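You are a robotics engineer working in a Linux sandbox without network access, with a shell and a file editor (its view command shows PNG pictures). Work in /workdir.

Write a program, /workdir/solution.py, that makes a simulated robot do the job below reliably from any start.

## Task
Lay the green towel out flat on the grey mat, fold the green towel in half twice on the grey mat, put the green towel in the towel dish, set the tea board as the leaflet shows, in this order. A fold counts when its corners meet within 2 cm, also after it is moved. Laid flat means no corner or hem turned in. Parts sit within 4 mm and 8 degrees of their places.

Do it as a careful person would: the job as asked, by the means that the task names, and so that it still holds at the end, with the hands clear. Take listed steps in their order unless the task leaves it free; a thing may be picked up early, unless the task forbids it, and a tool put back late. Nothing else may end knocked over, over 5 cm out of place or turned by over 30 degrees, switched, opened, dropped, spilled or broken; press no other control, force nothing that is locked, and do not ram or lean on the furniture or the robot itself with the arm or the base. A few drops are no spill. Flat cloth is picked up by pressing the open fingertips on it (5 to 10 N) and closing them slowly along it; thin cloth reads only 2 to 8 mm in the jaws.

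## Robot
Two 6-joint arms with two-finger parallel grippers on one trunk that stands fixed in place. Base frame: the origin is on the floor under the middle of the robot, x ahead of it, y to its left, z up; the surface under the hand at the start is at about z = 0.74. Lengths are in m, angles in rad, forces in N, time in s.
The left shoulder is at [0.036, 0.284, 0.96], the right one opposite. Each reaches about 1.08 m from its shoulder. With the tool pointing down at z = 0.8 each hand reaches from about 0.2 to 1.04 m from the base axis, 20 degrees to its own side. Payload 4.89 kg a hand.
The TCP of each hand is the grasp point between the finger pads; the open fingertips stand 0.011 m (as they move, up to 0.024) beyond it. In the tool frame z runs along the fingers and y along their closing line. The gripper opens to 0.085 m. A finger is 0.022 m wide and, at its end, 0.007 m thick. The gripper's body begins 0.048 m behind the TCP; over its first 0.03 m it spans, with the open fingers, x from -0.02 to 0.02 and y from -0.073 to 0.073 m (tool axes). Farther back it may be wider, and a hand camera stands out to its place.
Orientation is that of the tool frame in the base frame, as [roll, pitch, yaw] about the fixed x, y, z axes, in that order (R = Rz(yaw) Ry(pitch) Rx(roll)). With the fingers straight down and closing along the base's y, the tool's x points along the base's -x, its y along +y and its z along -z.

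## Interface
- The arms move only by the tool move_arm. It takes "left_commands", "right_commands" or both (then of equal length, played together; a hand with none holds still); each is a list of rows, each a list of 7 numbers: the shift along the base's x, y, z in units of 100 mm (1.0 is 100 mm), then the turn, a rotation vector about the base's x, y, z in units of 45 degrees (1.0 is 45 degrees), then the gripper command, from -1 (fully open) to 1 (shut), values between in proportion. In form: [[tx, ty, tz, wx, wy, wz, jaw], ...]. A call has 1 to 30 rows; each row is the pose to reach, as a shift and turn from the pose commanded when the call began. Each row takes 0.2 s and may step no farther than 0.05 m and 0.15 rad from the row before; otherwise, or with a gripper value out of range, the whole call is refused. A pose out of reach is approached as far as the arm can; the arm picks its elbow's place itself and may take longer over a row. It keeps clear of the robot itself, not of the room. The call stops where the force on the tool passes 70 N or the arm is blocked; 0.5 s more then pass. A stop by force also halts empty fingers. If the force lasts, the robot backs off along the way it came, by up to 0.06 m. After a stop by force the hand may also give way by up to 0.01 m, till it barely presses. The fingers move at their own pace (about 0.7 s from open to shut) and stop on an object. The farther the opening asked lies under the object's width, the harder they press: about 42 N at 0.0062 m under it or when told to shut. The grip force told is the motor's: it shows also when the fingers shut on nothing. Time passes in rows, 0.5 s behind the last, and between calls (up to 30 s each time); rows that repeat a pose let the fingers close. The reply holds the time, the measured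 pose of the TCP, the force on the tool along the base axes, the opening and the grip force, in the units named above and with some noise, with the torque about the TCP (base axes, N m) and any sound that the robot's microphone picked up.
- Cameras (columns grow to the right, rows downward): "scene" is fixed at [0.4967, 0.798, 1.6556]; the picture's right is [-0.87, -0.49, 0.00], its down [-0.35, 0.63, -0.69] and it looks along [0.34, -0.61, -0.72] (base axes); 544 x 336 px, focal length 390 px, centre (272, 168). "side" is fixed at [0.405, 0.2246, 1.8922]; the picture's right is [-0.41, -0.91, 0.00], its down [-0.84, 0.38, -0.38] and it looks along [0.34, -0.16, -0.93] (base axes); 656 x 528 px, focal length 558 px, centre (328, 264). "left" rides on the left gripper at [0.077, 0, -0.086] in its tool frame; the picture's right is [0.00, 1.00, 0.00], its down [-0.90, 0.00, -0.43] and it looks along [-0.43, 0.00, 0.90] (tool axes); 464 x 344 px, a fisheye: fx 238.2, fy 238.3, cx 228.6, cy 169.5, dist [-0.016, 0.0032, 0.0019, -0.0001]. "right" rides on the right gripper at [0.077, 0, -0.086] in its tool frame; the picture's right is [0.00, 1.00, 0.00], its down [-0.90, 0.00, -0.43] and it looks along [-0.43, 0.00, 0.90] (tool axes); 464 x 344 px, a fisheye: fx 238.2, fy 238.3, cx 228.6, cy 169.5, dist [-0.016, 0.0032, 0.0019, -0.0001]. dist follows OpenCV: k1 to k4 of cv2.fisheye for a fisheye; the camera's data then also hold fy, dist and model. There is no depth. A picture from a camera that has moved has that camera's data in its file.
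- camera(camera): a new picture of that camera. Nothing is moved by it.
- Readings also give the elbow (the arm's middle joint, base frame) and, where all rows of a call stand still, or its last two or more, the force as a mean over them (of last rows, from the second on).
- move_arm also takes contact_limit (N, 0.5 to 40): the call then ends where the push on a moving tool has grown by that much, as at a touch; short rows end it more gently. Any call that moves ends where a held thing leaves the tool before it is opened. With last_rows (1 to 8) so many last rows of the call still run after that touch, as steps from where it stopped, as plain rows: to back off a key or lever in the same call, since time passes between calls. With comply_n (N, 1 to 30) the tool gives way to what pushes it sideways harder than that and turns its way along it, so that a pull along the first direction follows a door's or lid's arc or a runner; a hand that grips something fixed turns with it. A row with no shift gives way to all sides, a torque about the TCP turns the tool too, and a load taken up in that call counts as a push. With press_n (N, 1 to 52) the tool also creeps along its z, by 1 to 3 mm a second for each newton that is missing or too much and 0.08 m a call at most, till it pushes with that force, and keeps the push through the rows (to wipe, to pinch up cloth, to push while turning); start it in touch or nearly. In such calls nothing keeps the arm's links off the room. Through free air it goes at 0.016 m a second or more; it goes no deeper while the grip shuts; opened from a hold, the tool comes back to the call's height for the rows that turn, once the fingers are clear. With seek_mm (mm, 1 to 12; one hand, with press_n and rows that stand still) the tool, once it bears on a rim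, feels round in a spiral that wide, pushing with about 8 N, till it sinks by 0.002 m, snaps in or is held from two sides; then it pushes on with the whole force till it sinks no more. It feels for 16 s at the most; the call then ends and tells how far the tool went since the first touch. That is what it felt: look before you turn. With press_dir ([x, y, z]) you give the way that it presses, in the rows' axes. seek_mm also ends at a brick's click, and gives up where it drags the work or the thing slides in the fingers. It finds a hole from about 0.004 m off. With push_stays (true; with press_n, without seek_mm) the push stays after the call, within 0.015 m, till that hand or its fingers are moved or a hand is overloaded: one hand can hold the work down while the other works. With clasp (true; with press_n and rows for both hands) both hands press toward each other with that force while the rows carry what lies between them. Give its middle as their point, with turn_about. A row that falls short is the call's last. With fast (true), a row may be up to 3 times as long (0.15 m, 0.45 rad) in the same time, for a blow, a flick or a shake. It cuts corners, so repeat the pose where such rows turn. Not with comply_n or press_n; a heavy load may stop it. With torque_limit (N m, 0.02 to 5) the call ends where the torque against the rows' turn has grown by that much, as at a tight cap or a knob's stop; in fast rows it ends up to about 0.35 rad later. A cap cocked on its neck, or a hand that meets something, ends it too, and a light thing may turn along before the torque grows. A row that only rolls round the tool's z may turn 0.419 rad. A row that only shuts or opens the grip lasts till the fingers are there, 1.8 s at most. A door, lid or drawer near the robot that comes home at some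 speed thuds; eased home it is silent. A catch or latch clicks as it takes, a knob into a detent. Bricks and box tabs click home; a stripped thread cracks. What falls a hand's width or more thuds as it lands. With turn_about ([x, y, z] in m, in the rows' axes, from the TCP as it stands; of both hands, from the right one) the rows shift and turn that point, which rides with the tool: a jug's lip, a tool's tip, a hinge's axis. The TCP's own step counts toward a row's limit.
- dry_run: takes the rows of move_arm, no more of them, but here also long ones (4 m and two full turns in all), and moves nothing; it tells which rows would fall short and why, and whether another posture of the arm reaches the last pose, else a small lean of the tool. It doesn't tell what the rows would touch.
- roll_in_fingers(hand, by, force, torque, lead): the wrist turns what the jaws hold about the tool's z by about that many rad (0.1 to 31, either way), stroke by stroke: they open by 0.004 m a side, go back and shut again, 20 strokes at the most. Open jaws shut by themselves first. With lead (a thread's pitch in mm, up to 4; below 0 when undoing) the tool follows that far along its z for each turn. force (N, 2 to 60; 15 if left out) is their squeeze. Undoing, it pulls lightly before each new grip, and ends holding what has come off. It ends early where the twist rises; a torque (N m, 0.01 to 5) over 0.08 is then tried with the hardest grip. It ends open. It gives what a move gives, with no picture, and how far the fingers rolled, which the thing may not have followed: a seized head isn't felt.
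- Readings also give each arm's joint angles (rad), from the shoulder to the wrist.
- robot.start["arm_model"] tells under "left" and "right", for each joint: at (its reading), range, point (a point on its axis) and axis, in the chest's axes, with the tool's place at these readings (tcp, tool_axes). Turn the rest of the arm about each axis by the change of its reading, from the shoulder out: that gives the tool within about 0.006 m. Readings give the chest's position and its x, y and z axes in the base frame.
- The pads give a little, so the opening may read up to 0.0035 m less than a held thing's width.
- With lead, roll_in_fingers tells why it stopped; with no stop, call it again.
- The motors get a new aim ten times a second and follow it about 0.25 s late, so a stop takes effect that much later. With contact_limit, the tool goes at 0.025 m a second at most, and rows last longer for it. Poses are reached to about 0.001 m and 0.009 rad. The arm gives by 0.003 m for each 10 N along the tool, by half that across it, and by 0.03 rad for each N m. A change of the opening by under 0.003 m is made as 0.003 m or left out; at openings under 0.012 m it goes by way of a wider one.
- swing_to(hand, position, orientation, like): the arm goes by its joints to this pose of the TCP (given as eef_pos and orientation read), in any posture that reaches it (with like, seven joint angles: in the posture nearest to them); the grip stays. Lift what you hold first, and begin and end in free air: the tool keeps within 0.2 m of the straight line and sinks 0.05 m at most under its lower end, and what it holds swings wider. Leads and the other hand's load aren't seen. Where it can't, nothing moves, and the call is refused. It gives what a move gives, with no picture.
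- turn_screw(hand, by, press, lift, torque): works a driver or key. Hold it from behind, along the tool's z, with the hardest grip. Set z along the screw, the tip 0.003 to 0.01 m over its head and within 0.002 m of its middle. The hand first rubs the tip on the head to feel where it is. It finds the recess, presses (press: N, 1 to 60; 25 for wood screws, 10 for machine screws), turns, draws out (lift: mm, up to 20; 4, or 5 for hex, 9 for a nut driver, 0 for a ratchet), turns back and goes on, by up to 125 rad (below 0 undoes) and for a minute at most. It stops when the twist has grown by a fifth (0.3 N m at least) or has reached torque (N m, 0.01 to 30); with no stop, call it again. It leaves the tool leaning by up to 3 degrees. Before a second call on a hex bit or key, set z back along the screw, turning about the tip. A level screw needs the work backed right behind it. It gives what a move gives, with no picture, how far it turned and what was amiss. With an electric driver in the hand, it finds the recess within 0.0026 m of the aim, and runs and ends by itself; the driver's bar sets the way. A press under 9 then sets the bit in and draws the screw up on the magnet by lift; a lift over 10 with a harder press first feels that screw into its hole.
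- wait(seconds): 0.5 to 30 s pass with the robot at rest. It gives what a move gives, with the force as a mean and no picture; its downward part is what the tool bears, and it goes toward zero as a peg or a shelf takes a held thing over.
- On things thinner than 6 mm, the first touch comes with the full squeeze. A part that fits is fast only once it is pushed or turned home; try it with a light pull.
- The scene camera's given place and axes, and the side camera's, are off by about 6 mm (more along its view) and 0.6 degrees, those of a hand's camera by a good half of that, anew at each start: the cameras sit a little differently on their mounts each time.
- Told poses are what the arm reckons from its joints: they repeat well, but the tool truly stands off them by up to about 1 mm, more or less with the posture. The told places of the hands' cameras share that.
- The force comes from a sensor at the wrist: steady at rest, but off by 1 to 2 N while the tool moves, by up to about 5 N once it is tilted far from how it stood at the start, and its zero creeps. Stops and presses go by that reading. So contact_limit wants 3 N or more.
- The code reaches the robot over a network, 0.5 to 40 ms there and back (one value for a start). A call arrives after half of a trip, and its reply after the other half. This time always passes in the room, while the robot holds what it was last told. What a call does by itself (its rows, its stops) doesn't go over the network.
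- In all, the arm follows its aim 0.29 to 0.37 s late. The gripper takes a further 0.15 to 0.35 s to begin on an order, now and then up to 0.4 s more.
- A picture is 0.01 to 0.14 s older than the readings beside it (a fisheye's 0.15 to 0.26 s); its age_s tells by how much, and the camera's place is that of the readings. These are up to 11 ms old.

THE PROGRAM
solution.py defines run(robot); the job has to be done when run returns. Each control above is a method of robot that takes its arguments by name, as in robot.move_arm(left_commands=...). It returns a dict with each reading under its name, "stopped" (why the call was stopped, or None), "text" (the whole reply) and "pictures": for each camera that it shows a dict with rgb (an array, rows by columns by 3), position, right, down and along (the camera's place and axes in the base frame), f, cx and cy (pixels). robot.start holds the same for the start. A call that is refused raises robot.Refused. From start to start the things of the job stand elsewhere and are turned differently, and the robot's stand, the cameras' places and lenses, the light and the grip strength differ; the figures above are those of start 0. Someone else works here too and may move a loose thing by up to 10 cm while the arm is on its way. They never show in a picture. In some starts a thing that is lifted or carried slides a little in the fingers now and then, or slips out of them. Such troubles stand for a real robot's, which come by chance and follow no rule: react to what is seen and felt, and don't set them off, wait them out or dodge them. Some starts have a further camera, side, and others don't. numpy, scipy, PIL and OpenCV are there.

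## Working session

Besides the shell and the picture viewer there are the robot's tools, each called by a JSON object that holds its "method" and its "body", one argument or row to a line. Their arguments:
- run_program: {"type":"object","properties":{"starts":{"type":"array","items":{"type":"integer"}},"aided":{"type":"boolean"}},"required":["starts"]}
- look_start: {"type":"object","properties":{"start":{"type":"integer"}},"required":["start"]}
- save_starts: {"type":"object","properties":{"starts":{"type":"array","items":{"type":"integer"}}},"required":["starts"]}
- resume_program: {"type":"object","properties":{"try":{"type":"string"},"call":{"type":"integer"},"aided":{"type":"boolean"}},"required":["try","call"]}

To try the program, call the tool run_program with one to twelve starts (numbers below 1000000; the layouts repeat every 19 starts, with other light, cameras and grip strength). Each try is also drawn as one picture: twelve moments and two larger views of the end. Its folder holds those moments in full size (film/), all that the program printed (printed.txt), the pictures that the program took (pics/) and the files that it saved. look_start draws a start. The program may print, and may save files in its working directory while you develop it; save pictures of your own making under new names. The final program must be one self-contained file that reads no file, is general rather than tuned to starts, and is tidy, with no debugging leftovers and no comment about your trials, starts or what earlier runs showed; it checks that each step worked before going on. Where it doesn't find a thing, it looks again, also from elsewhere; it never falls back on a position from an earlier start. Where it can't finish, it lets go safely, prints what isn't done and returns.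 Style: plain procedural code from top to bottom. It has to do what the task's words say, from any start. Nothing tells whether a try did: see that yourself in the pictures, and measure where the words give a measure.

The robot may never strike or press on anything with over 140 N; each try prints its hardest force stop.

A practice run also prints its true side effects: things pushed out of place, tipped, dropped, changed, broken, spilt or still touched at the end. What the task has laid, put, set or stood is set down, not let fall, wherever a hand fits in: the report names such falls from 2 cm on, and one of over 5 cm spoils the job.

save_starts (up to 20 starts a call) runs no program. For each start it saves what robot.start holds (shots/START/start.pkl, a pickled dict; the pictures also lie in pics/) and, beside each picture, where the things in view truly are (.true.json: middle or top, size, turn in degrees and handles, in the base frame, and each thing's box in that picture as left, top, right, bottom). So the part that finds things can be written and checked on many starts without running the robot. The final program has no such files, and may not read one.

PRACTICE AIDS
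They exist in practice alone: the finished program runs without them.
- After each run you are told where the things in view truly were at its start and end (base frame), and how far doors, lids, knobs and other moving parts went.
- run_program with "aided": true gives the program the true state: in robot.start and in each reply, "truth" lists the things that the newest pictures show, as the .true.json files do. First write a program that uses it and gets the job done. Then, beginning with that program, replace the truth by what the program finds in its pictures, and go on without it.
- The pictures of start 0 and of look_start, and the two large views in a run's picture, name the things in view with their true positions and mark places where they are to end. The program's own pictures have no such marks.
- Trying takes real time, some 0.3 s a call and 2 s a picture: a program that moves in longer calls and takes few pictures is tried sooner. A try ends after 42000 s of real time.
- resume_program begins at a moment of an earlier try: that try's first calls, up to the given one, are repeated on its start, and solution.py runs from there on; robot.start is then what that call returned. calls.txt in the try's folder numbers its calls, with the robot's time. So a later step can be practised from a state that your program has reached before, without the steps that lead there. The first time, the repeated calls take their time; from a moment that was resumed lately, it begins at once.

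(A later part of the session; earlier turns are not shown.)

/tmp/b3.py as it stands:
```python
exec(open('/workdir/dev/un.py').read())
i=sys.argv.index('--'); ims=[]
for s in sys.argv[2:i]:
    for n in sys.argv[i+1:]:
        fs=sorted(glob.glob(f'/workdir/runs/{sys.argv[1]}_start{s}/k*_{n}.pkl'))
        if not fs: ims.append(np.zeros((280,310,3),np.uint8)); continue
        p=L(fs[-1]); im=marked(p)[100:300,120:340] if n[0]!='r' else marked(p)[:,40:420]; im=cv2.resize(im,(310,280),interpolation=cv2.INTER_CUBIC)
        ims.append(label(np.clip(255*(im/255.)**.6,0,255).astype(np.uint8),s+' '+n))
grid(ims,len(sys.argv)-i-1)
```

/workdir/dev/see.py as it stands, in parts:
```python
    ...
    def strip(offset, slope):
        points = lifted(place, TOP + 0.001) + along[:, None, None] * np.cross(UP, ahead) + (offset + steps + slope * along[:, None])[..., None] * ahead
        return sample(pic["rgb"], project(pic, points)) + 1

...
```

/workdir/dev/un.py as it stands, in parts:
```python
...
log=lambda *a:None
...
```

View /workdir/v/a.png

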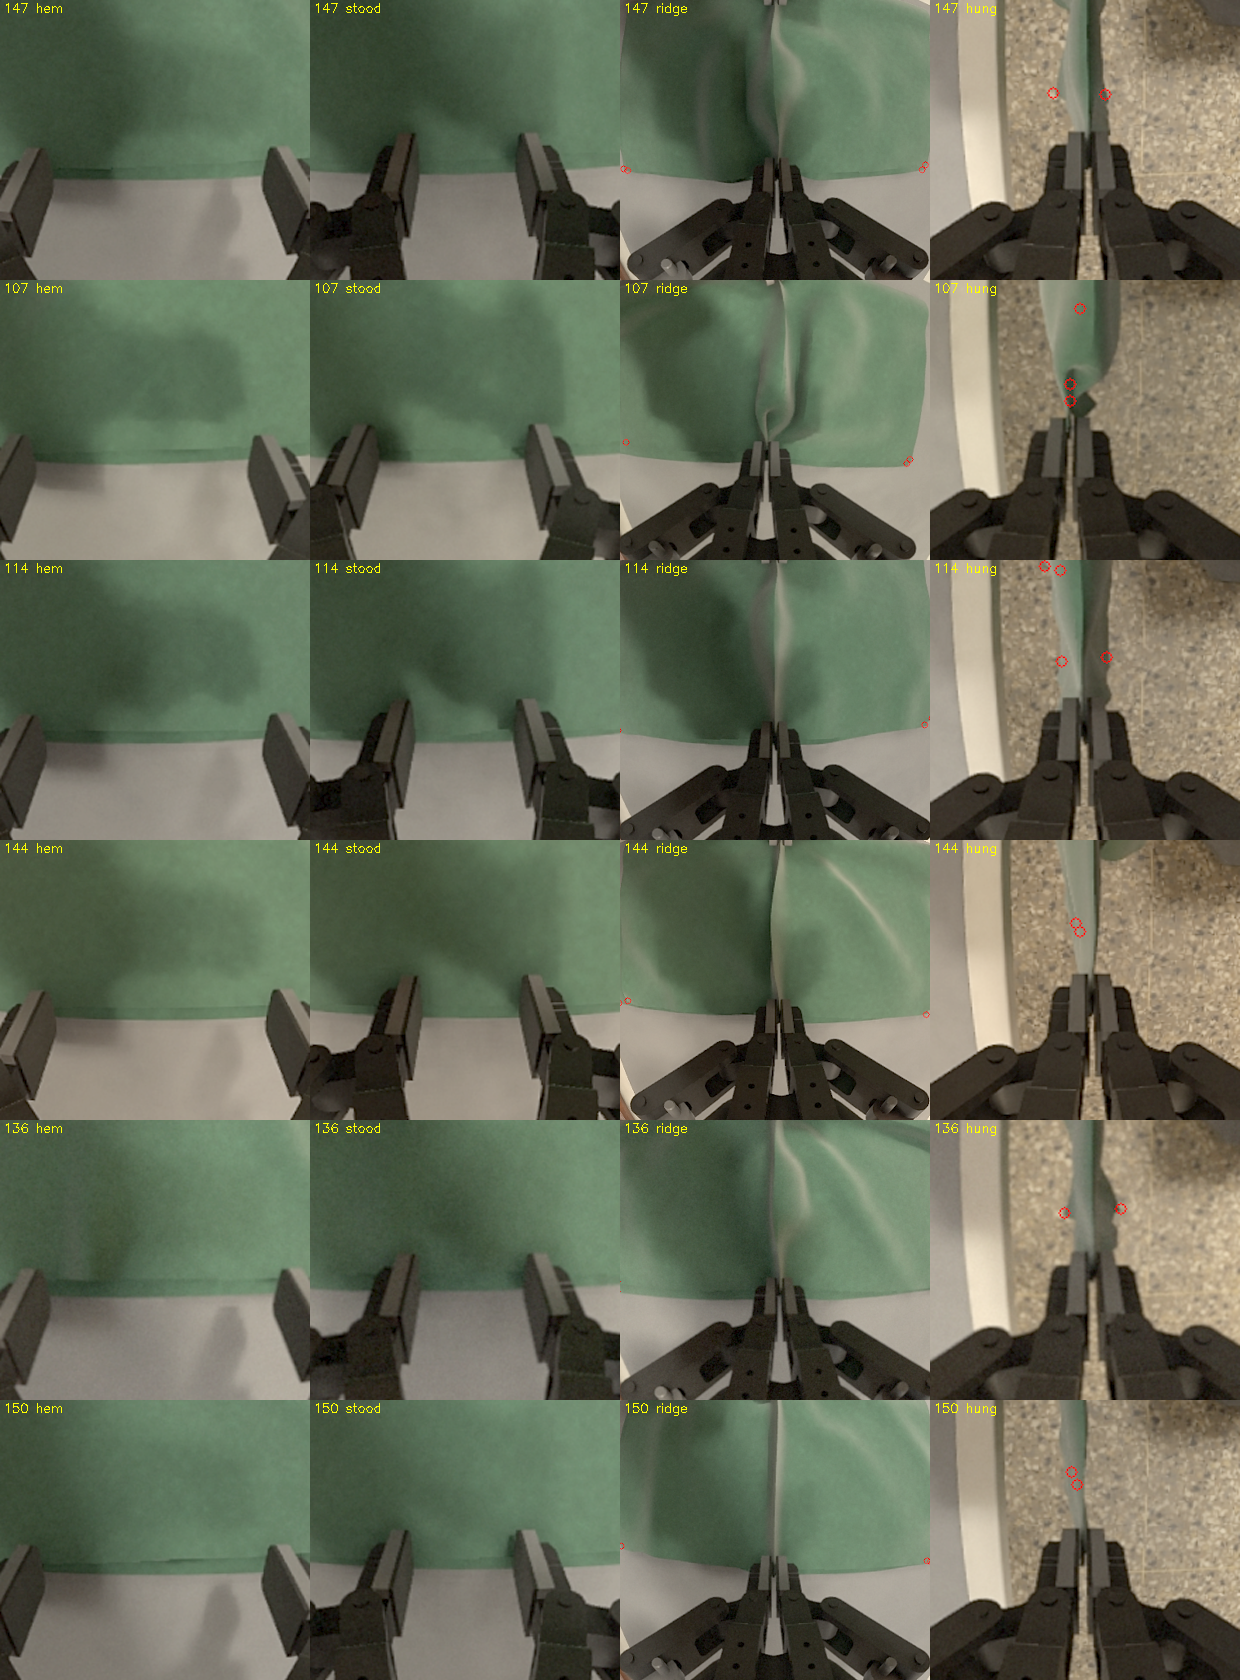

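```bash
cd /workdir; cat /tmp/l3.py
```

```text
import sys,glob,re,ast,numpy as np
rows=[]
for run in sys.argv[1:]:
  for d in sorted(glob.glob(f'/workdir/runs/{run}_start*')):
    cur=None
    for l in open(d+'/log.txt'):
        m=re.match(r'\s+towel (\w+) open \S+ own (\[\[.*\]\])',l)
        if m:
            o=np.array(ast.literal_eval(m[2]))*1000
            if m[1]=='one': cur={'s':run+':'+d.split('start')[1],'w':None}; rows.append(cur)
            if m[1] in('walk','smooth'): flatc=o; cur=None
            if cur is not None: cur.setdefault(m[1],o); cur['flat']=flatc
        if cur and l.startswith('RESULT') and not cur['w']: cur['w']=[float(x)*1000 for x in re.findall(r'[\d.]+',l)]
out=[]
for c in rows:
    if 'two' not in c or np.ptp(c['two'],axis=0).max()>45: continue
    f=c['flat']; i=lambda v:int(np.argmax(f@v)); I2,I1,T,B=i([-1,1,0]),i([-1,-1,0]),i([1,1,0]),i([1,-1,0])
    g=lambda n,a,b,k:(c[n][a]-c[n][b])[k] if n in c else np.nan
    r=[c['s'],*c['w']]
    for a,b,s in((B,I1,1),(T,I2,-1)): r+=[s*g('one',a,b,1),s*g('staggered',a,b,1),s*g('lifted',a,b,1),g('hung',a,b,2),g('two',a,b,0),g('dish',a,b,0)]
    for a,b in((B,I1),(T,I2)): r+=[g('staggered',a,b,0),g('hung',a,b,1),g('two',a,b,1),g('dish',a,b,1)]
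    out.append(r+[g('two',I2,I1,1),g('dish',I2,I1,1)])
P=lambda r,f:print('%-8s'%r[0],*[f%v+' |'*(k in(1,7,13,17,21)) for k,v in enumerate(r[1:])])
print('          wl  wr | short B: one stg lft hng two dsh | T | side B: stg hng two dsh | T | I2')
for r in sorted(out,key=lambda r:r[7]): P([r[0],r[1]*10,r[2]*10]+r[3:],'%3.0f')
A=np.array([r[1:] for r in out]); P(['mean',*np.nanmean(A,0)],'%3.0f'); P(['sd',*np.nanstd(A,0)],'%3.0f')
```

```bash
cd /workdir && sed -i "s/if cur is not None: cur.setdefault(m\[1\],o)/if cur is not None: cur.setdefault('lifted' if m[1]=='ridge' else m[1],o)/" /tmp/l3.py && python3 /tmp/l3.py 068 075 079 085 087 2>/dev/null
```

```text
          wl  wr | short B: one stg lft hng two dsh | T | side B: stg hng two dsh | T | I2
075:81    28  28 |   4   8   9  -8  -7 -12 |  -2   5   3  -3  -5  -2 |  -5 -39 -34 -24 | -11 -15 -13 -10 | -14 -18
079:117   19  29 |   5   8   7   0   1   5 |  -5  -1  -0  -1  -4   6 | -14 -40 -33 -29 |  -1 -18  -9   1 |   2  -3
068:65    32  20 |   7  10   9   3   2  73 |  -5  -2  -4   0  -2  -9 |  -2 -14 -11 -45 |  -7  -9  -7  -2 |  -5   6
068:58    43  29 |   6  10   9   8   4   8 |  -4  -0  -1   7   4  13 |  -6  -2   1   2 |   0  11   8  11 |   5   0
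079:118   32  27 |   0   4   2   3   6   5 |  -2   2   3   7   2   2 |  -6  -6   0   3 |  -4 -13 -11  -7 |   9   8
079:119   39  28 |  -1   3   2   3   6   5 |   1   4   2   5   0   0 |  -2  -9  -6   0 |  -3 -14 -10 -10 |  -3  -4
079:120   48  67 |   2   4   3   8   6   6 |  -1   2  -0   5   3   4 |  -7  -1   2   2 |  -1  -3   0   2 |  12   8
079:126   44  36 |   1   4   2   5   7   5 |  -0   4   4   7   3   4 |  -7  -4  -1   3 |  -7  -4  -4  -2 |   4   1
079:128   32  24 |   4   8   7   7   7 nan |  -0   1  -0   4   2 nan |  -2 -17 -12 nan |  -9 -14 -14 nan |  -1 nan
079:128   48  19 |   5   8   7  11   7   6 |  -2   3  -0  -1   0   3 |   0 -10  -6  -2 |  -1  -5  -4  -3 |  -5 -15
068:59    27  20 |  -1   0   1   2   8   6 |   3   7   7   7   5   2 |  -9 -13  -4   5 |  -3 -16 -15 -11 |  -1   2
068:61    47  29 |   2   5   4   8   8   1 |  -2   1   2   7   4 -22 |  -5  -6   0 -10 |  -1   3   2  -4 |  -5  -3
068:66    43  19 |   5  10   9  11   8  84 |  -0  -0  -0   5   3  -2 |  -2  -6  -3 -92 | -10   0   0   2 |  -3  -1
075:78    36  32 |   2   7   3   2   8   4 |  -1   3   1   4  -1   1 |  -2  -8  -3   3 |  -3 -16 -13 -13 |   1  -2
075:79    35  20 |  15  18  17  20   8   8 |  -3   1   2   6   4   5 | -19 -26 -12  -4 |  -1  -1  -2   2 |  -6 -13
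079:128   29  19 |   2   5   7   9   8  13 |  -6  -6  -6   0  -3  -1 |  -7 -24 -20  -2 |   8  -4  -2   1 | -12 -18
079:128   32  24 |   4   7   6  10   8 nan |  -2  -3  -2   4  -1 nan |  -6 -24 -20 nan |   3  -7  -4 nan | -16 nan
079:122   27  25 |  10  10   9   8   9   8 |  -2   3  -1  12   4   5 |  -4 -13  -4   0 |  -9  -1  -1   1 |  -4  -5
079:131   36  24 |   2   6   6   6   9   7 |  -2   2  -0   7   4   0 |  -3   0   4   9 |   0  -2   2   2 |   2   6
068:62    36  33 |   3   7   7  11  10   5 |  -4  -1  -1   6   2  -3 |   0  -7  -1  -2 |  -5   2   1   6 |  -8  -7
068:67    41  19 |   4   8   4   6  10   5 |  -3   1   4   5   4  10 |  -1  -3   2  11 |  -2 -10  -7   4 |   0   9
079:116   32  29 |   4   9   5   6  10   5 |  -4  -0   2   5   2   1 |  -2  -7  -2   3 |  -5 -17 -15 -10 |   0  -2
079:118   40  21 |   4   7   8  13  10  11 |  -0   4   5   8   5   4 |  -1  -2   0   3 |  -3   5   2   1 |   5   3
079:130   32  75 |   2   5   6   7  10   6 |  -3  -2  -1   5   1  -1 |  -3 -15  -9   0 | -11 -10 -10  -5 |  -2  -4
075:86    32  24 |   1   6   4   8  11   7 |  -0   4   5   7   3   1 |  -3  -2   0   3 |  -3 -16 -17 -12 |  -1  -2
079:130   41  20 |   5  10   9  10  11  10 |  -4  -0  -0   5   1   3 |  -2  -1   0   5 |  -7  -2  -4  -3 |   3   2
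075:80    36  19 |   7  12   9  12  12  12 |  -6  -2   2   2   4   4 |  -5   0   1   4 |  -1  11   8   6 |   6  -8
079:115   36  32 |  -1   3   2   9  12   5 |  -0   2   5   6   1   0 |  -5  -1   0   7 |  -3 -12 -10  -6 |   0   1
068:74    38  26 |   2   7   6  12  13   4 |  -2  -0  -0   6   2   1 |  -4 -17  -8  -9 |  -5  -3  -4  -4 |  -3  -3
079:114   28  20 |   0   3   3   9  14   9 |   1   5   6   6   3   2 |  -8  -5  -2   5 |  -4 -15 -13  -8 |  -1  -4
079:114   32  28 |  -1   5   3   8  14 nan |  -0   3   4   4   0 nan |  -7  -4  -1 nan |  -8 -19 -17 nan |  -1 nan
079:118   40  27 |   2   6   7  14  14  10 |  -1  -0   1   9   5   4 |  -2  -7  -2   4 |  -8  -6  -2  -1 |  -6  -9
075:82    29  77 |   2   4   2   8  15   8 |  -3   2   6  19   8   8 |  -1  -6   3   4 |  -3  -7   1   1 |   0  -3
085:128   29  19 |   1   6   8  14  15   8 |  -2   2  -1   5   6   7 |  -3  -9   0   2 |  -6  -2  -1  -1 |   1  -1
087:145   31  35 |   3   5  17  17  16 nan |  -4   2  15  17  16 nan |  -1   7   5 nan |  -6   3   3 nan | -10 nan
085:136   29  23 |   4  10   9  19  17  14 |  -4  -4  -4  13  13   8 |  -4  -5   1  -1 |  -9   0   2   2 |  -5  -7
087:135   42  53 |   0   3   1  17  17 nan |  -1   2   6  16  13 nan |  -8   8  12 nan |  -4  -1   4 nan |   1 nan
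085:137   41  24 |   1   6   5  16  18  15 |  -3  -0  -3  14  14  12 |  -4  -9  -1   0 |  -7   7   7   4 |  -6  -7
085:138   29  21 |   3   5   6  17  18  20 |  -3  -0  -3  16  14  10 |  -4  -7  -2  -1 | -10   2   2   1 |  -1  -1
079:118   27  23 |   4   7   8  19  20 nan |  -3  -1   1  14  12 nan |  -1   5   8 nan |  -6  14  10 nan |  -3 nan
087:128   35  32 |   3   5   4  18  20 nan |  -5  -0   2  10  10 nan | -10  -6   0 nan |  -1   6  10 nan |  -7 nan
087:138   40  32 |   5   8  19  22  20 nan |  -5  -2  -0   7   1 nan |  -2  -9   1 nan |  -6 -18  -9 nan |   0 nan
085:135   30  27 |   0   4   3  18  21  20 |  -2   2   4  17  15  13 |  -4  -4   1   2 |  -3  -7  -7  -3 |  -6 -21
087:148    0  29 |   2   5   7  21  25 nan |  -2  -2  -2   9   4 nan |  -2   3   7 nan |  -8   2   3 nan |  -8 nan
mean       3   3 |   3   7   6  10  11  12 |  -2   1   1   7   4   3 |  -4  -8  -3  -4 |  -4  -5  -4  -2 |  -2  -3
sd         1   1 |   3   3   4   6   6  17 |   2   3   4   5   5   6 |   4  10   9  19 |   4   9   7   6 |   6   7
```

```bash
cd /workdir && sed -n '/^def fold_two/,/^def locate_dish/p' dev/old/v080/f5.py; cat dev/e33.py; cat /tmp/h1.py; python3 /tmp/h1.py 2>&1 | head -100
```

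```text
def fold_two(corners, hem):
    """The hands pinch the middle of the crease and of the lower hem, and turn the hanging towel by a quarter.

    They draw it over the table's edge, which combs its layers together, back onto the mat.
    """
    across = unit(corners[3] + corners[2] - corners[1] - corners[0])
    ahead = np.cross(across, UP)
    R = tool(angle(ahead), -0.5, angle(ahead))
    go("left", resting(lifted(hem, TOP + 0.14) + 0.02 * ahead, tool(angle(ahead), -0.25, angle(ahead)), 0.085), resting(lifted(hem, TOP + 0.03), R, 0.085), hold=2)
    ends = {"left": hem + (hem_lines(shot("left", "hem"), hem, ahead)[0] - 0.0015) * ahead, "right": (corners[0] + corners[3]) / 2 + 0.011 * ahead}
    go("left", (lifted(hem, TOP + 0.14) + 0.02 * ahead + 0.03 * across, tool(angle(ahead), -0.25, angle(ahead)), 0.04))
    go("right", resting(lifted(ends["right"], TOP + 0.075) - 0.03 * ahead - 0.1 * across, grip("right", ends["right"], across, angle(ahead), spare=0.014)[2], 0.04))
    stand({"right": grip("right", ends["right"], across, angle(ahead), spare=0.014)}, 0.04, height=0.05)
    for hands in (HANDS, ["left"], ["left"], ["left"]):
        stand({"left": (ends["left"], across, R)}, 0.04)
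        move(**{h: (None,) for h in hands}, hold=2, **pressing(7))
        snap("left", "stood")
        gather(hands, 0.04, lift=0.006)
        if holds("left"):
            break
        ends["left"] = ends["left"] - 0.0015 * ahead
    move(**{h: above(h, pose(h)[0][2] + 0.024) for h in HANDS})
    snap("left", "lifted")
    if not all(map(holds, HANDS)):
        raise Trouble("the folded towel's middle line could not be pinched")
    if width("left") < 0.00255:
        raise Trouble("only one layer of the folded towel was pinched")
    half, middle = np.linalg.norm(ends["left"] - ends["right"]) / 2 - 0.001, (ends["left"] + ends["right"]) / 2

    def both(way, opening=0.0):
        return {"left": [resting(lifted(p, TOP + z) + half * flat(yaw), tool(yaw, -0.5, yaw), opening) for p, z, yaw in way],
                "right": [tips("right", lifted(p, TOP + z) - half * flat(yaw), yaw, opening) for p, z, yaw in way]}

    def at(*way):
        return [(V(S["mat"][0] + x, S["edge"] + 0.012 + half, 0), z, np.pi / 2) for x, z in way]

    goal = at((-0.13, 0))[0][0]
    move(**both([(middle + (goal - middle) * shift, z, angle(ahead) * (1 - t) + np.pi / 2 * t) for shift, z, t in
                 ((0.15, 0.07, 0), (0.8, 0.12, 0.15), (1, 0.17, 0.4), (1, 0.175, 0.7), (1, 0.175, 1))]), step=0.03, spin=0.1)
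    if not all(map(holds, HANDS)):
        raise Trouble("the towel slipped out of the fingers")
    move(**both(at((-0.29, 0.17), (-0.3, 0.1))), step=0.04, hold=2)
    snap("left", "hung")
    move(**both(at((-0.19, 0.095), (-0.115, 0.055), (-0.065, 0.018), (-0.05, 0.008))), step=0.025, hold=1)
    snap("left", "placed")
    move(**both(at((-0.04, 0.01)), 0.024), hold=4)
    withdraw()


def locate_dish():


def fold_two(corners, hem):
    across = unit(corners[3] + corners[2] - corners[1] - corners[0])
    ahead = np.cross(across, UP)
    R = tool(angle(ahead), -0.5, angle(ahead))
    go("left", resting(lifted(hem, TOP + 0.14) + 0.02 * ahead, tool(angle(ahead), -0.25, angle(ahead)), 0.085), resting(lifted(hem, TOP + 0.03), R, 0.085), hold=2)
    ends = {"left": hem + (hem_lines(shot("left", "hem"), hem, ahead)[0] - 0.0015) * ahead, "right": (corners[0] + corners[3]) / 2 + 0.011 * ahead}
    go("left", (lifted(hem, TOP + 0.14) + 0.02 * ahead + 0.03 * across, tool(angle(ahead), -0.25, angle(ahead)), 0.04))
    go("right", resting(lifted(ends["right"], TOP + 0.075) - 0.03 * ahead - 0.1 * across, grip("right", ends["right"], across, angle(ahead), spare=0.014)[2], 0.04))
    stand({"right": grip("right", ends["right"], across, angle(ahead), spare=0.014)}, 0.04, height=0.05)
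    for hands in (HANDS, ["left"], ["left"], ["left"]):
        stand({"left": (ends["left"], across, R)}, 0.04)
        move(**{h: (None,) for h in hands}, hold=2, **pressing(7))
        snap("left", "stood"); snap("right", "rstood")
        gather(hands, 0.04, lift=0.006)
        if holds("left"):
            break
        ends["left"] = ends["left"] - 0.0015 * ahead
    move(**{h: above(h, pose(h)[0][2] + 0.024) for h in HANDS})
    snap("left", "lifted"); snap("right", "rlifted")
    if not all(map(holds, HANDS)):
        raise Trouble("the folded towel's middle line could not be pinched")
    g = {h: pose(h)[0] + 0.008 * pose(h)[1][:, 2] for h in HANDS}
    middle, F0 = (g["left"] + g["right"]) / 2, turn(UP, angle(ahead))
    own = {h: (F0.T @ (g[h] - middle), F0.T @ pose(h)[1]) for h in HANDS}
    log("OWN", own["left"][0].round(4), "leanR", np.arccos(-own["right"][1][2, 2]).round(2))

    def put(name, p, z, t, tilt=0.0, pull=0.0, r=0.0, l=0.0, more=False):
        F = turn(UP, angle(ahead) * (1 - t) + np.pi / 2 * t) @ turn([0, -1, 0], tilt)
        way = {}
        for h, k, d in (("left", 1, l), ("right", -1, r)):
            Rh = F @ turn([0, k, 0], d) @ own[h][1]
            way[h] = (lifted(p, TOP + z + 0.019) + F @ (own[h][0] + [k * pull / 2, 0, 0]) - 0.008 * Rh[:, 2], Rh)
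        move(**way, step=0.025, spin=0.1, hold=4)
        snap("left", name)
        if more:
            snap("right", "r" + name); snap("scene", "s" + name)
        if "own" in S:
            log("HANG", name, ((S["own"] - lifted(p, TOP + z + 0.019)) @ F).round(4).tolist(), width("left"), width("right"))

    goal = V(S["mat"][0] - 0.13, S["edge"] + 0.085, 0)
    for shift, z, t in ((0.15, 0.07, 0), (0.55, 0.11, 0.1), (0.8, 0.14, 0.2), (1, 0.175, 0.4)):
        put("up%d" % (z * 100), middle + (goal - middle) * shift, z, t, more=z > 0.17)
    out = goal - [0.15, 0, 0]
    put("turned", out, 0.175, 1, more=True)
    for name, opts in (("slack", dict(pull=-0.015)), ("tense", dict(pull=0.005)), ("rup", dict(r=-np.arccos(-own["right"][1][2, 2]))), ("ldown", dict(l=0.4)),
                       ("rhigh", dict(tilt=-0.45)), ("lhigh", dict(tilt=0.6))):
        with contextlib.suppress(Trouble):
            put(name, out, 0.2, 1, **opts, more="high" in name)
        put("back", out, 0.2, 1)


def put_towel_away():
    pick_up()
    take_diagonal()
    lay_triangle()
    take_apex()
    lay_sheet()
    walk_on()
    fold_one(smooth())
    hem = bare_margin(folded(survey("one"), (TOWEL / 2, TOWEL), 0.013, 0.012))
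    fold_two(box(survey("staggered")), hem)


def run(robot):
    begin(robot)
    with contextlib.suppress(Trouble):
        persist(locate_mat, None, 3)
        persist(put_towel_away, None, 1)
exec(open('/workdir/dev/un.py').read())
out=[]
for run in sys.argv[1:]:
  for d in sorted(glob.glob(f'/workdir/runs/{run}_start*')):
    fs=sorted(glob.glob(d+'/k*.pkl')); nm=[f.split('_')[-1][:-4] for f in fs]
    W={}
    for l in open(d+'/log.txt'):
        if l.startswith('RESULT'): w=[float(x)*1000 for x in re.findall(r'[\d.]+',l)]
        m=re.search(r'towel lifted.* k(\d+)',l)
        if m: W[int(m[1])]=w
    for i in range(len(fs)):
        if nm[i]=='hung' and nm[i-1]=='lifted':
            j=max(k for k in range(i) if nm[k]=='staggered')
            try: a,h,pl=[np.array(T(L(fs[k]),'green towel')[0]['own_corners']) for k in (j,i,i+1)]
            except Exception: continue
            if np.ptp(h,axis=0)[1:].max()>.06: continue
            f=np.array(T(L(fs[max(k for k in range(i) if nm[k] in('walk','smooth'))]),'green towel')[0]['own_corners'])
            o=[int(np.argmax(f@v)) for v in ([1,-1,0],[-1,-1,0],[-1,1,0],[1,1,0])]
            p,R=L(fs[i])['tcp']['left']; tip=p+.024*R[:,2]-.011*R[:,0]
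            q=(h[o]-tip)*1000; w=W.get(int(fs[i-1].split('/k')[-1][:3]),[0,0])+[0]
            out.append((w[0],w[1],run+':'+d.split('start')[1],q))
for w,wr,s,q in sorted(out,key=lambda r:r[0]): print('%.1f %.1f %-8s'%(w,wr,s),*[n+' '+' '.join('%4.0f'%v for v in q[:,k]) for k,n in enumerate((' x',' |y',' |z'))])
Q=np.array([r[3] for r in out]); print(Q.mean(0).T.round(),Q.std(0).T.round())
/tmp/h1.py:23: RuntimeWarning: Mean of empty slice.
  Q=np.array([r[3] for r in out]); print(Q.mean(0).T.round(),Q.std(0).T.round())
numpy/_core/_methods.py:144: RuntimeWarning: invalid value encountered in scalar divide
  ret = ret.dtype.type(ret / rcount)
numpy/_core/_methods.py:222: RuntimeWarning: Degrees of freedom <= 0 for slice
  ret = _var(a, axis=axis, dtype=dtype, out=out, ddof=ddof,
numpy/_core/_methods.py:180: RuntimeWarning: invalid value encountered in divide
  arrmean = um.true_divide(arrmean, div, out=arrmean,
numpy/_core/_methods.py:214: RuntimeWarning: invalid value encountered in scalar divide
  ret = ret.dtype.type(ret / rcount)
nan nan
```

```bash
cd /workdir && cat > /tmp/h2.py <<'E'
import sys,glob,re,ast,numpy as np
for d in sorted(glob.glob('/workdir/runs/086_start*')):
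    out=[]; o=None
    for l in open(d+'/log.txt'):
        m=re.match(r'\s+towel (\w+) open \S+ own (\[\[.*\]\])',l)
        if m:
            c=np.array(ast.literal_eval(m[2]))*1000
            if m[1] in('walk','smooth'): o=[int(np.argmax(c@v)) for v in ([1,-1,0],[-1,-1,0],[-1,1,0],[1,1,0])]
            if m[1] in('staggered','lifted'): c=c[o]; out.append('%s %.0f/%.0f'%(m[1][:4],c[0,1]-c[1,1],c[2,1]-c[3,1]))
        if l.startswith('RESULT'): res=re.findall(r'[\d.]+',l)
        if l.startswith('OWN'): out.append(str(res)+l.split('leanR')[1].strip())
        m=re.match(r'HANG (\w+) (\[\[.*\]\])',l)
        if m:
            c=np.array(ast.literal_eval(m[2]))[o]*1000; out.append('%s %.0f/%.0f'%(m[1],c[0,2]-c[1,2],c[3,2]-c[2,2]))
    print(d[-3:],' '.join(out[:15]))
E
python3 /tmp/h2.py; python3 /tmp/h1.py 079 | tail -30; sed "s/'lifted'/'ridge'/; s/towel lifted/towel ridge/" /tmp/h1.py > /tmp/h1b.py; python3 /tmp/h1b.py 087
```

```text
114 
128 stag 4/1 lift 10/0 ['0.0029', '0.0024']0.28 up7 3/2 up11 5/2 up14 14/2 up17 16/4 turned 16/4 slack 16/6 back 16/5 tense 15/5 back 13/4 rup 14/5 back 13/4 ldown 27/12
145 
147 stag 4/-1 lift 5/-1 ['0.0031', '0.0023']0.3 up7 2/2 up11 2/2 up14 3/2 up17 -2/0 turned -4/-2 slack -5/-3 back -4/-2 tense -7/0 back -6/-2 rup -8/-5 back -5/-5 ldown -4/-3
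148 stag 6/-4 lift 6/-1 ['0.0011', '0.0025']0.28 up7 2/2 up11 2/2 up14 2/2 up17 10/6 turned 5/39 slack 34/39 back 34/40 tense 34/40 back 35/40 rup 27/33 back 36/40 ldown 36/40
149 stag 4/1 lift 4/1 ['0.0037', '0.0084']0.01 up7 2/2 up11 2/2 up14 7/5 up17 8/9 turned 8/6 slack 9/7 back 6/6 tense 8/7 back 10/7 rup 10/7 back 11/7 ldown 14/11
150 stag 24/3 lift 23/1 ['0.0036', '0.0032']0.62 up7 -3/2 up11 6/3 up14 23/4 up17 9/5 turned 10/4 slack 10/5 back 10/4 tense 10/4 back 10/4 rup 10/3 back 8/3 ldown 13/2
152 stag 8/1 lift 6/1 ['0.0031', '0.0024']0.32 up7 1/5 up11 2/2 up14 7/6 up17 7/6 turned 8/6 slack 9/5 back 9/5 tense 8/5 back 8/5 rup 8/4 back 8/6 ldown 9/8
153 stag 1/4 lift 3/7 ['0.0027', '0.0033']0.58 up7 2/2 up11 2/2 up14 4/8 up17 6/8 turned 7/8 slack 8/7 back 7/7 tense 8/7 back 7/7 rup 6/7 back 7/8 ldown 11/18
154 stag 3/5 lift -2/2 ['0.0033', '0.0036']0.29 up7 3/2 up11 2/1 up14 5/-2 up17 5/-1 turned 7/0 slack 7/4 back 6/0 tense 5/6 back 6/6 rup 4/5 back 6/7 ldown 8/13
1.9 2.9 079:117   x   10    9   -7   -2  |y  -39    1    3  -15  |z -142 -142 -142 -143
2.4 2.4 079:114   x   27   21    3  -19  |y   -3    6  -10  -20  |z  -95 -138 -143 -142
2.7 2.3 079:118   x   24   16    6   -7  |y  -10  -15  -24  -10  |z -133 -152 -152 -138
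2.7 2.5 079:122   x   14   12   -1  -14  |y   -9    4   -0   -1  |z -132 -140 -143 -131
2.8 2.0 079:114   x   21   19    6   -5  |y   -4    1    1  -14  |z -133 -142 -142 -136
2.9 1.9 079:128   x   32    2   -9  -19  |y  -20    4   -4   -8  |z -133 -142 -137 -137
3.2 2.8 079:114   x   16   16    7    0  |y   -3    1   -1  -20  |z -133 -141 -141 -137
3.2 2.9 079:116   x   22   15   12   -7  |y   -6    1    0  -17  |z -139 -145 -144 -139
3.2 2.7 079:118   x   12   14   -4  -17  |y  -14   -8   -2  -15  |z -138 -141 -140 -133
3.2 2.4 079:128   x   23   22   12   -1  |y  -16    1   -1  -15  |z -135 -142 -142 -138
3.2 2.4 079:128   x   19   13   -9  -18  |y  -18    6   -5  -12  |z -133 -143 -138 -134
3.2 7.5 079:130   x   28   20   -7  -12  |y   -3   12   11    1  |z -133 -140 -142 -137
3.6 3.2 079:115   x   21   18   16  -13  |y   -3   -2   -4  -16  |z -136 -145 -143 -137
3.6 2.4 079:131   x   13    5    4   -3  |y  -27  -27  -19  -21  |z -137 -143 -145 -138
3.9 2.8 079:119   x   24   18    2   -4  |y   -7    2   -2  -16  |z -140 -143 -142 -137
4.0 2.7 079:118   x   30   20    8   -4  |y  -13   -6   -8  -14  |z -134 -148 -148 -139
4.0 2.1 079:118   x   14   11   15   -1  |y  -22  -20  -14   -9  |z -133 -146 -148 -140
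4.1 2.0 079:130   x   21   17   10   -3  |y   -9   -8   -7   -9  |z -133 -143 -144 -139
4.4 3.6 079:126   x   13    9    8  -10  |y  -11   -7   -3   -7  |z -138 -143 -143 -136
4.8 6.7 079:120   x   16    9   10    2  |y   -8   -7    2   -1  |z -136 -144 -144 -139
4.8 1.9 079:128   x   25   22  -10   -7  |y   -8    2   -7  -12  |z -131 -142 -138 -139
[[  20.   15.    3.   -8.]
 [ -12.   -3.   -4.  -12.]
 [-133. -143. -143. -138.]] [[6. 6. 8. 7.]
 [9. 9. 8. 6.]
 [9. 3. 3. 3.]]
3.1 3.5 087:145   x   25   19   13    0  |y    6   -1  -14  -11  |z -126 -143 -142 -125
3.2 0.0 087:148   x   28   20    3  -13  |y    5    2   -3   -1  |z -118 -139 -140 -131
3.5 3.2 087:128   x   15   12   -1  -14  |y   -8   -2  -11   -5  |z -123 -141 -136 -126
4.0 3.2 087:138   x   22    8   -4  -35  |y  -18   -9  -12  -30  |z -122 -144 -142 -135
4.2 5.3 087:135   x   20   16    8  -14  |y   -3  -11   -8   -9  |z -122 -139 -139 -123
[[  22.   15.    4.  -15.]
 [  -4.   -4.  -10.  -11.]
 [-122. -141. -140. -128.]] [[ 5.  5.  6. 11.]
 [ 9.  5.  4. 10.]
 [ 3.  2.  2.  4.]]
```

```bash
cd /workdir && rm -f v/a.png; python3 /tmp/b3.py 087 128 135 145 148 138 -- stood ridge hung placed
```

```text
(no output)
```

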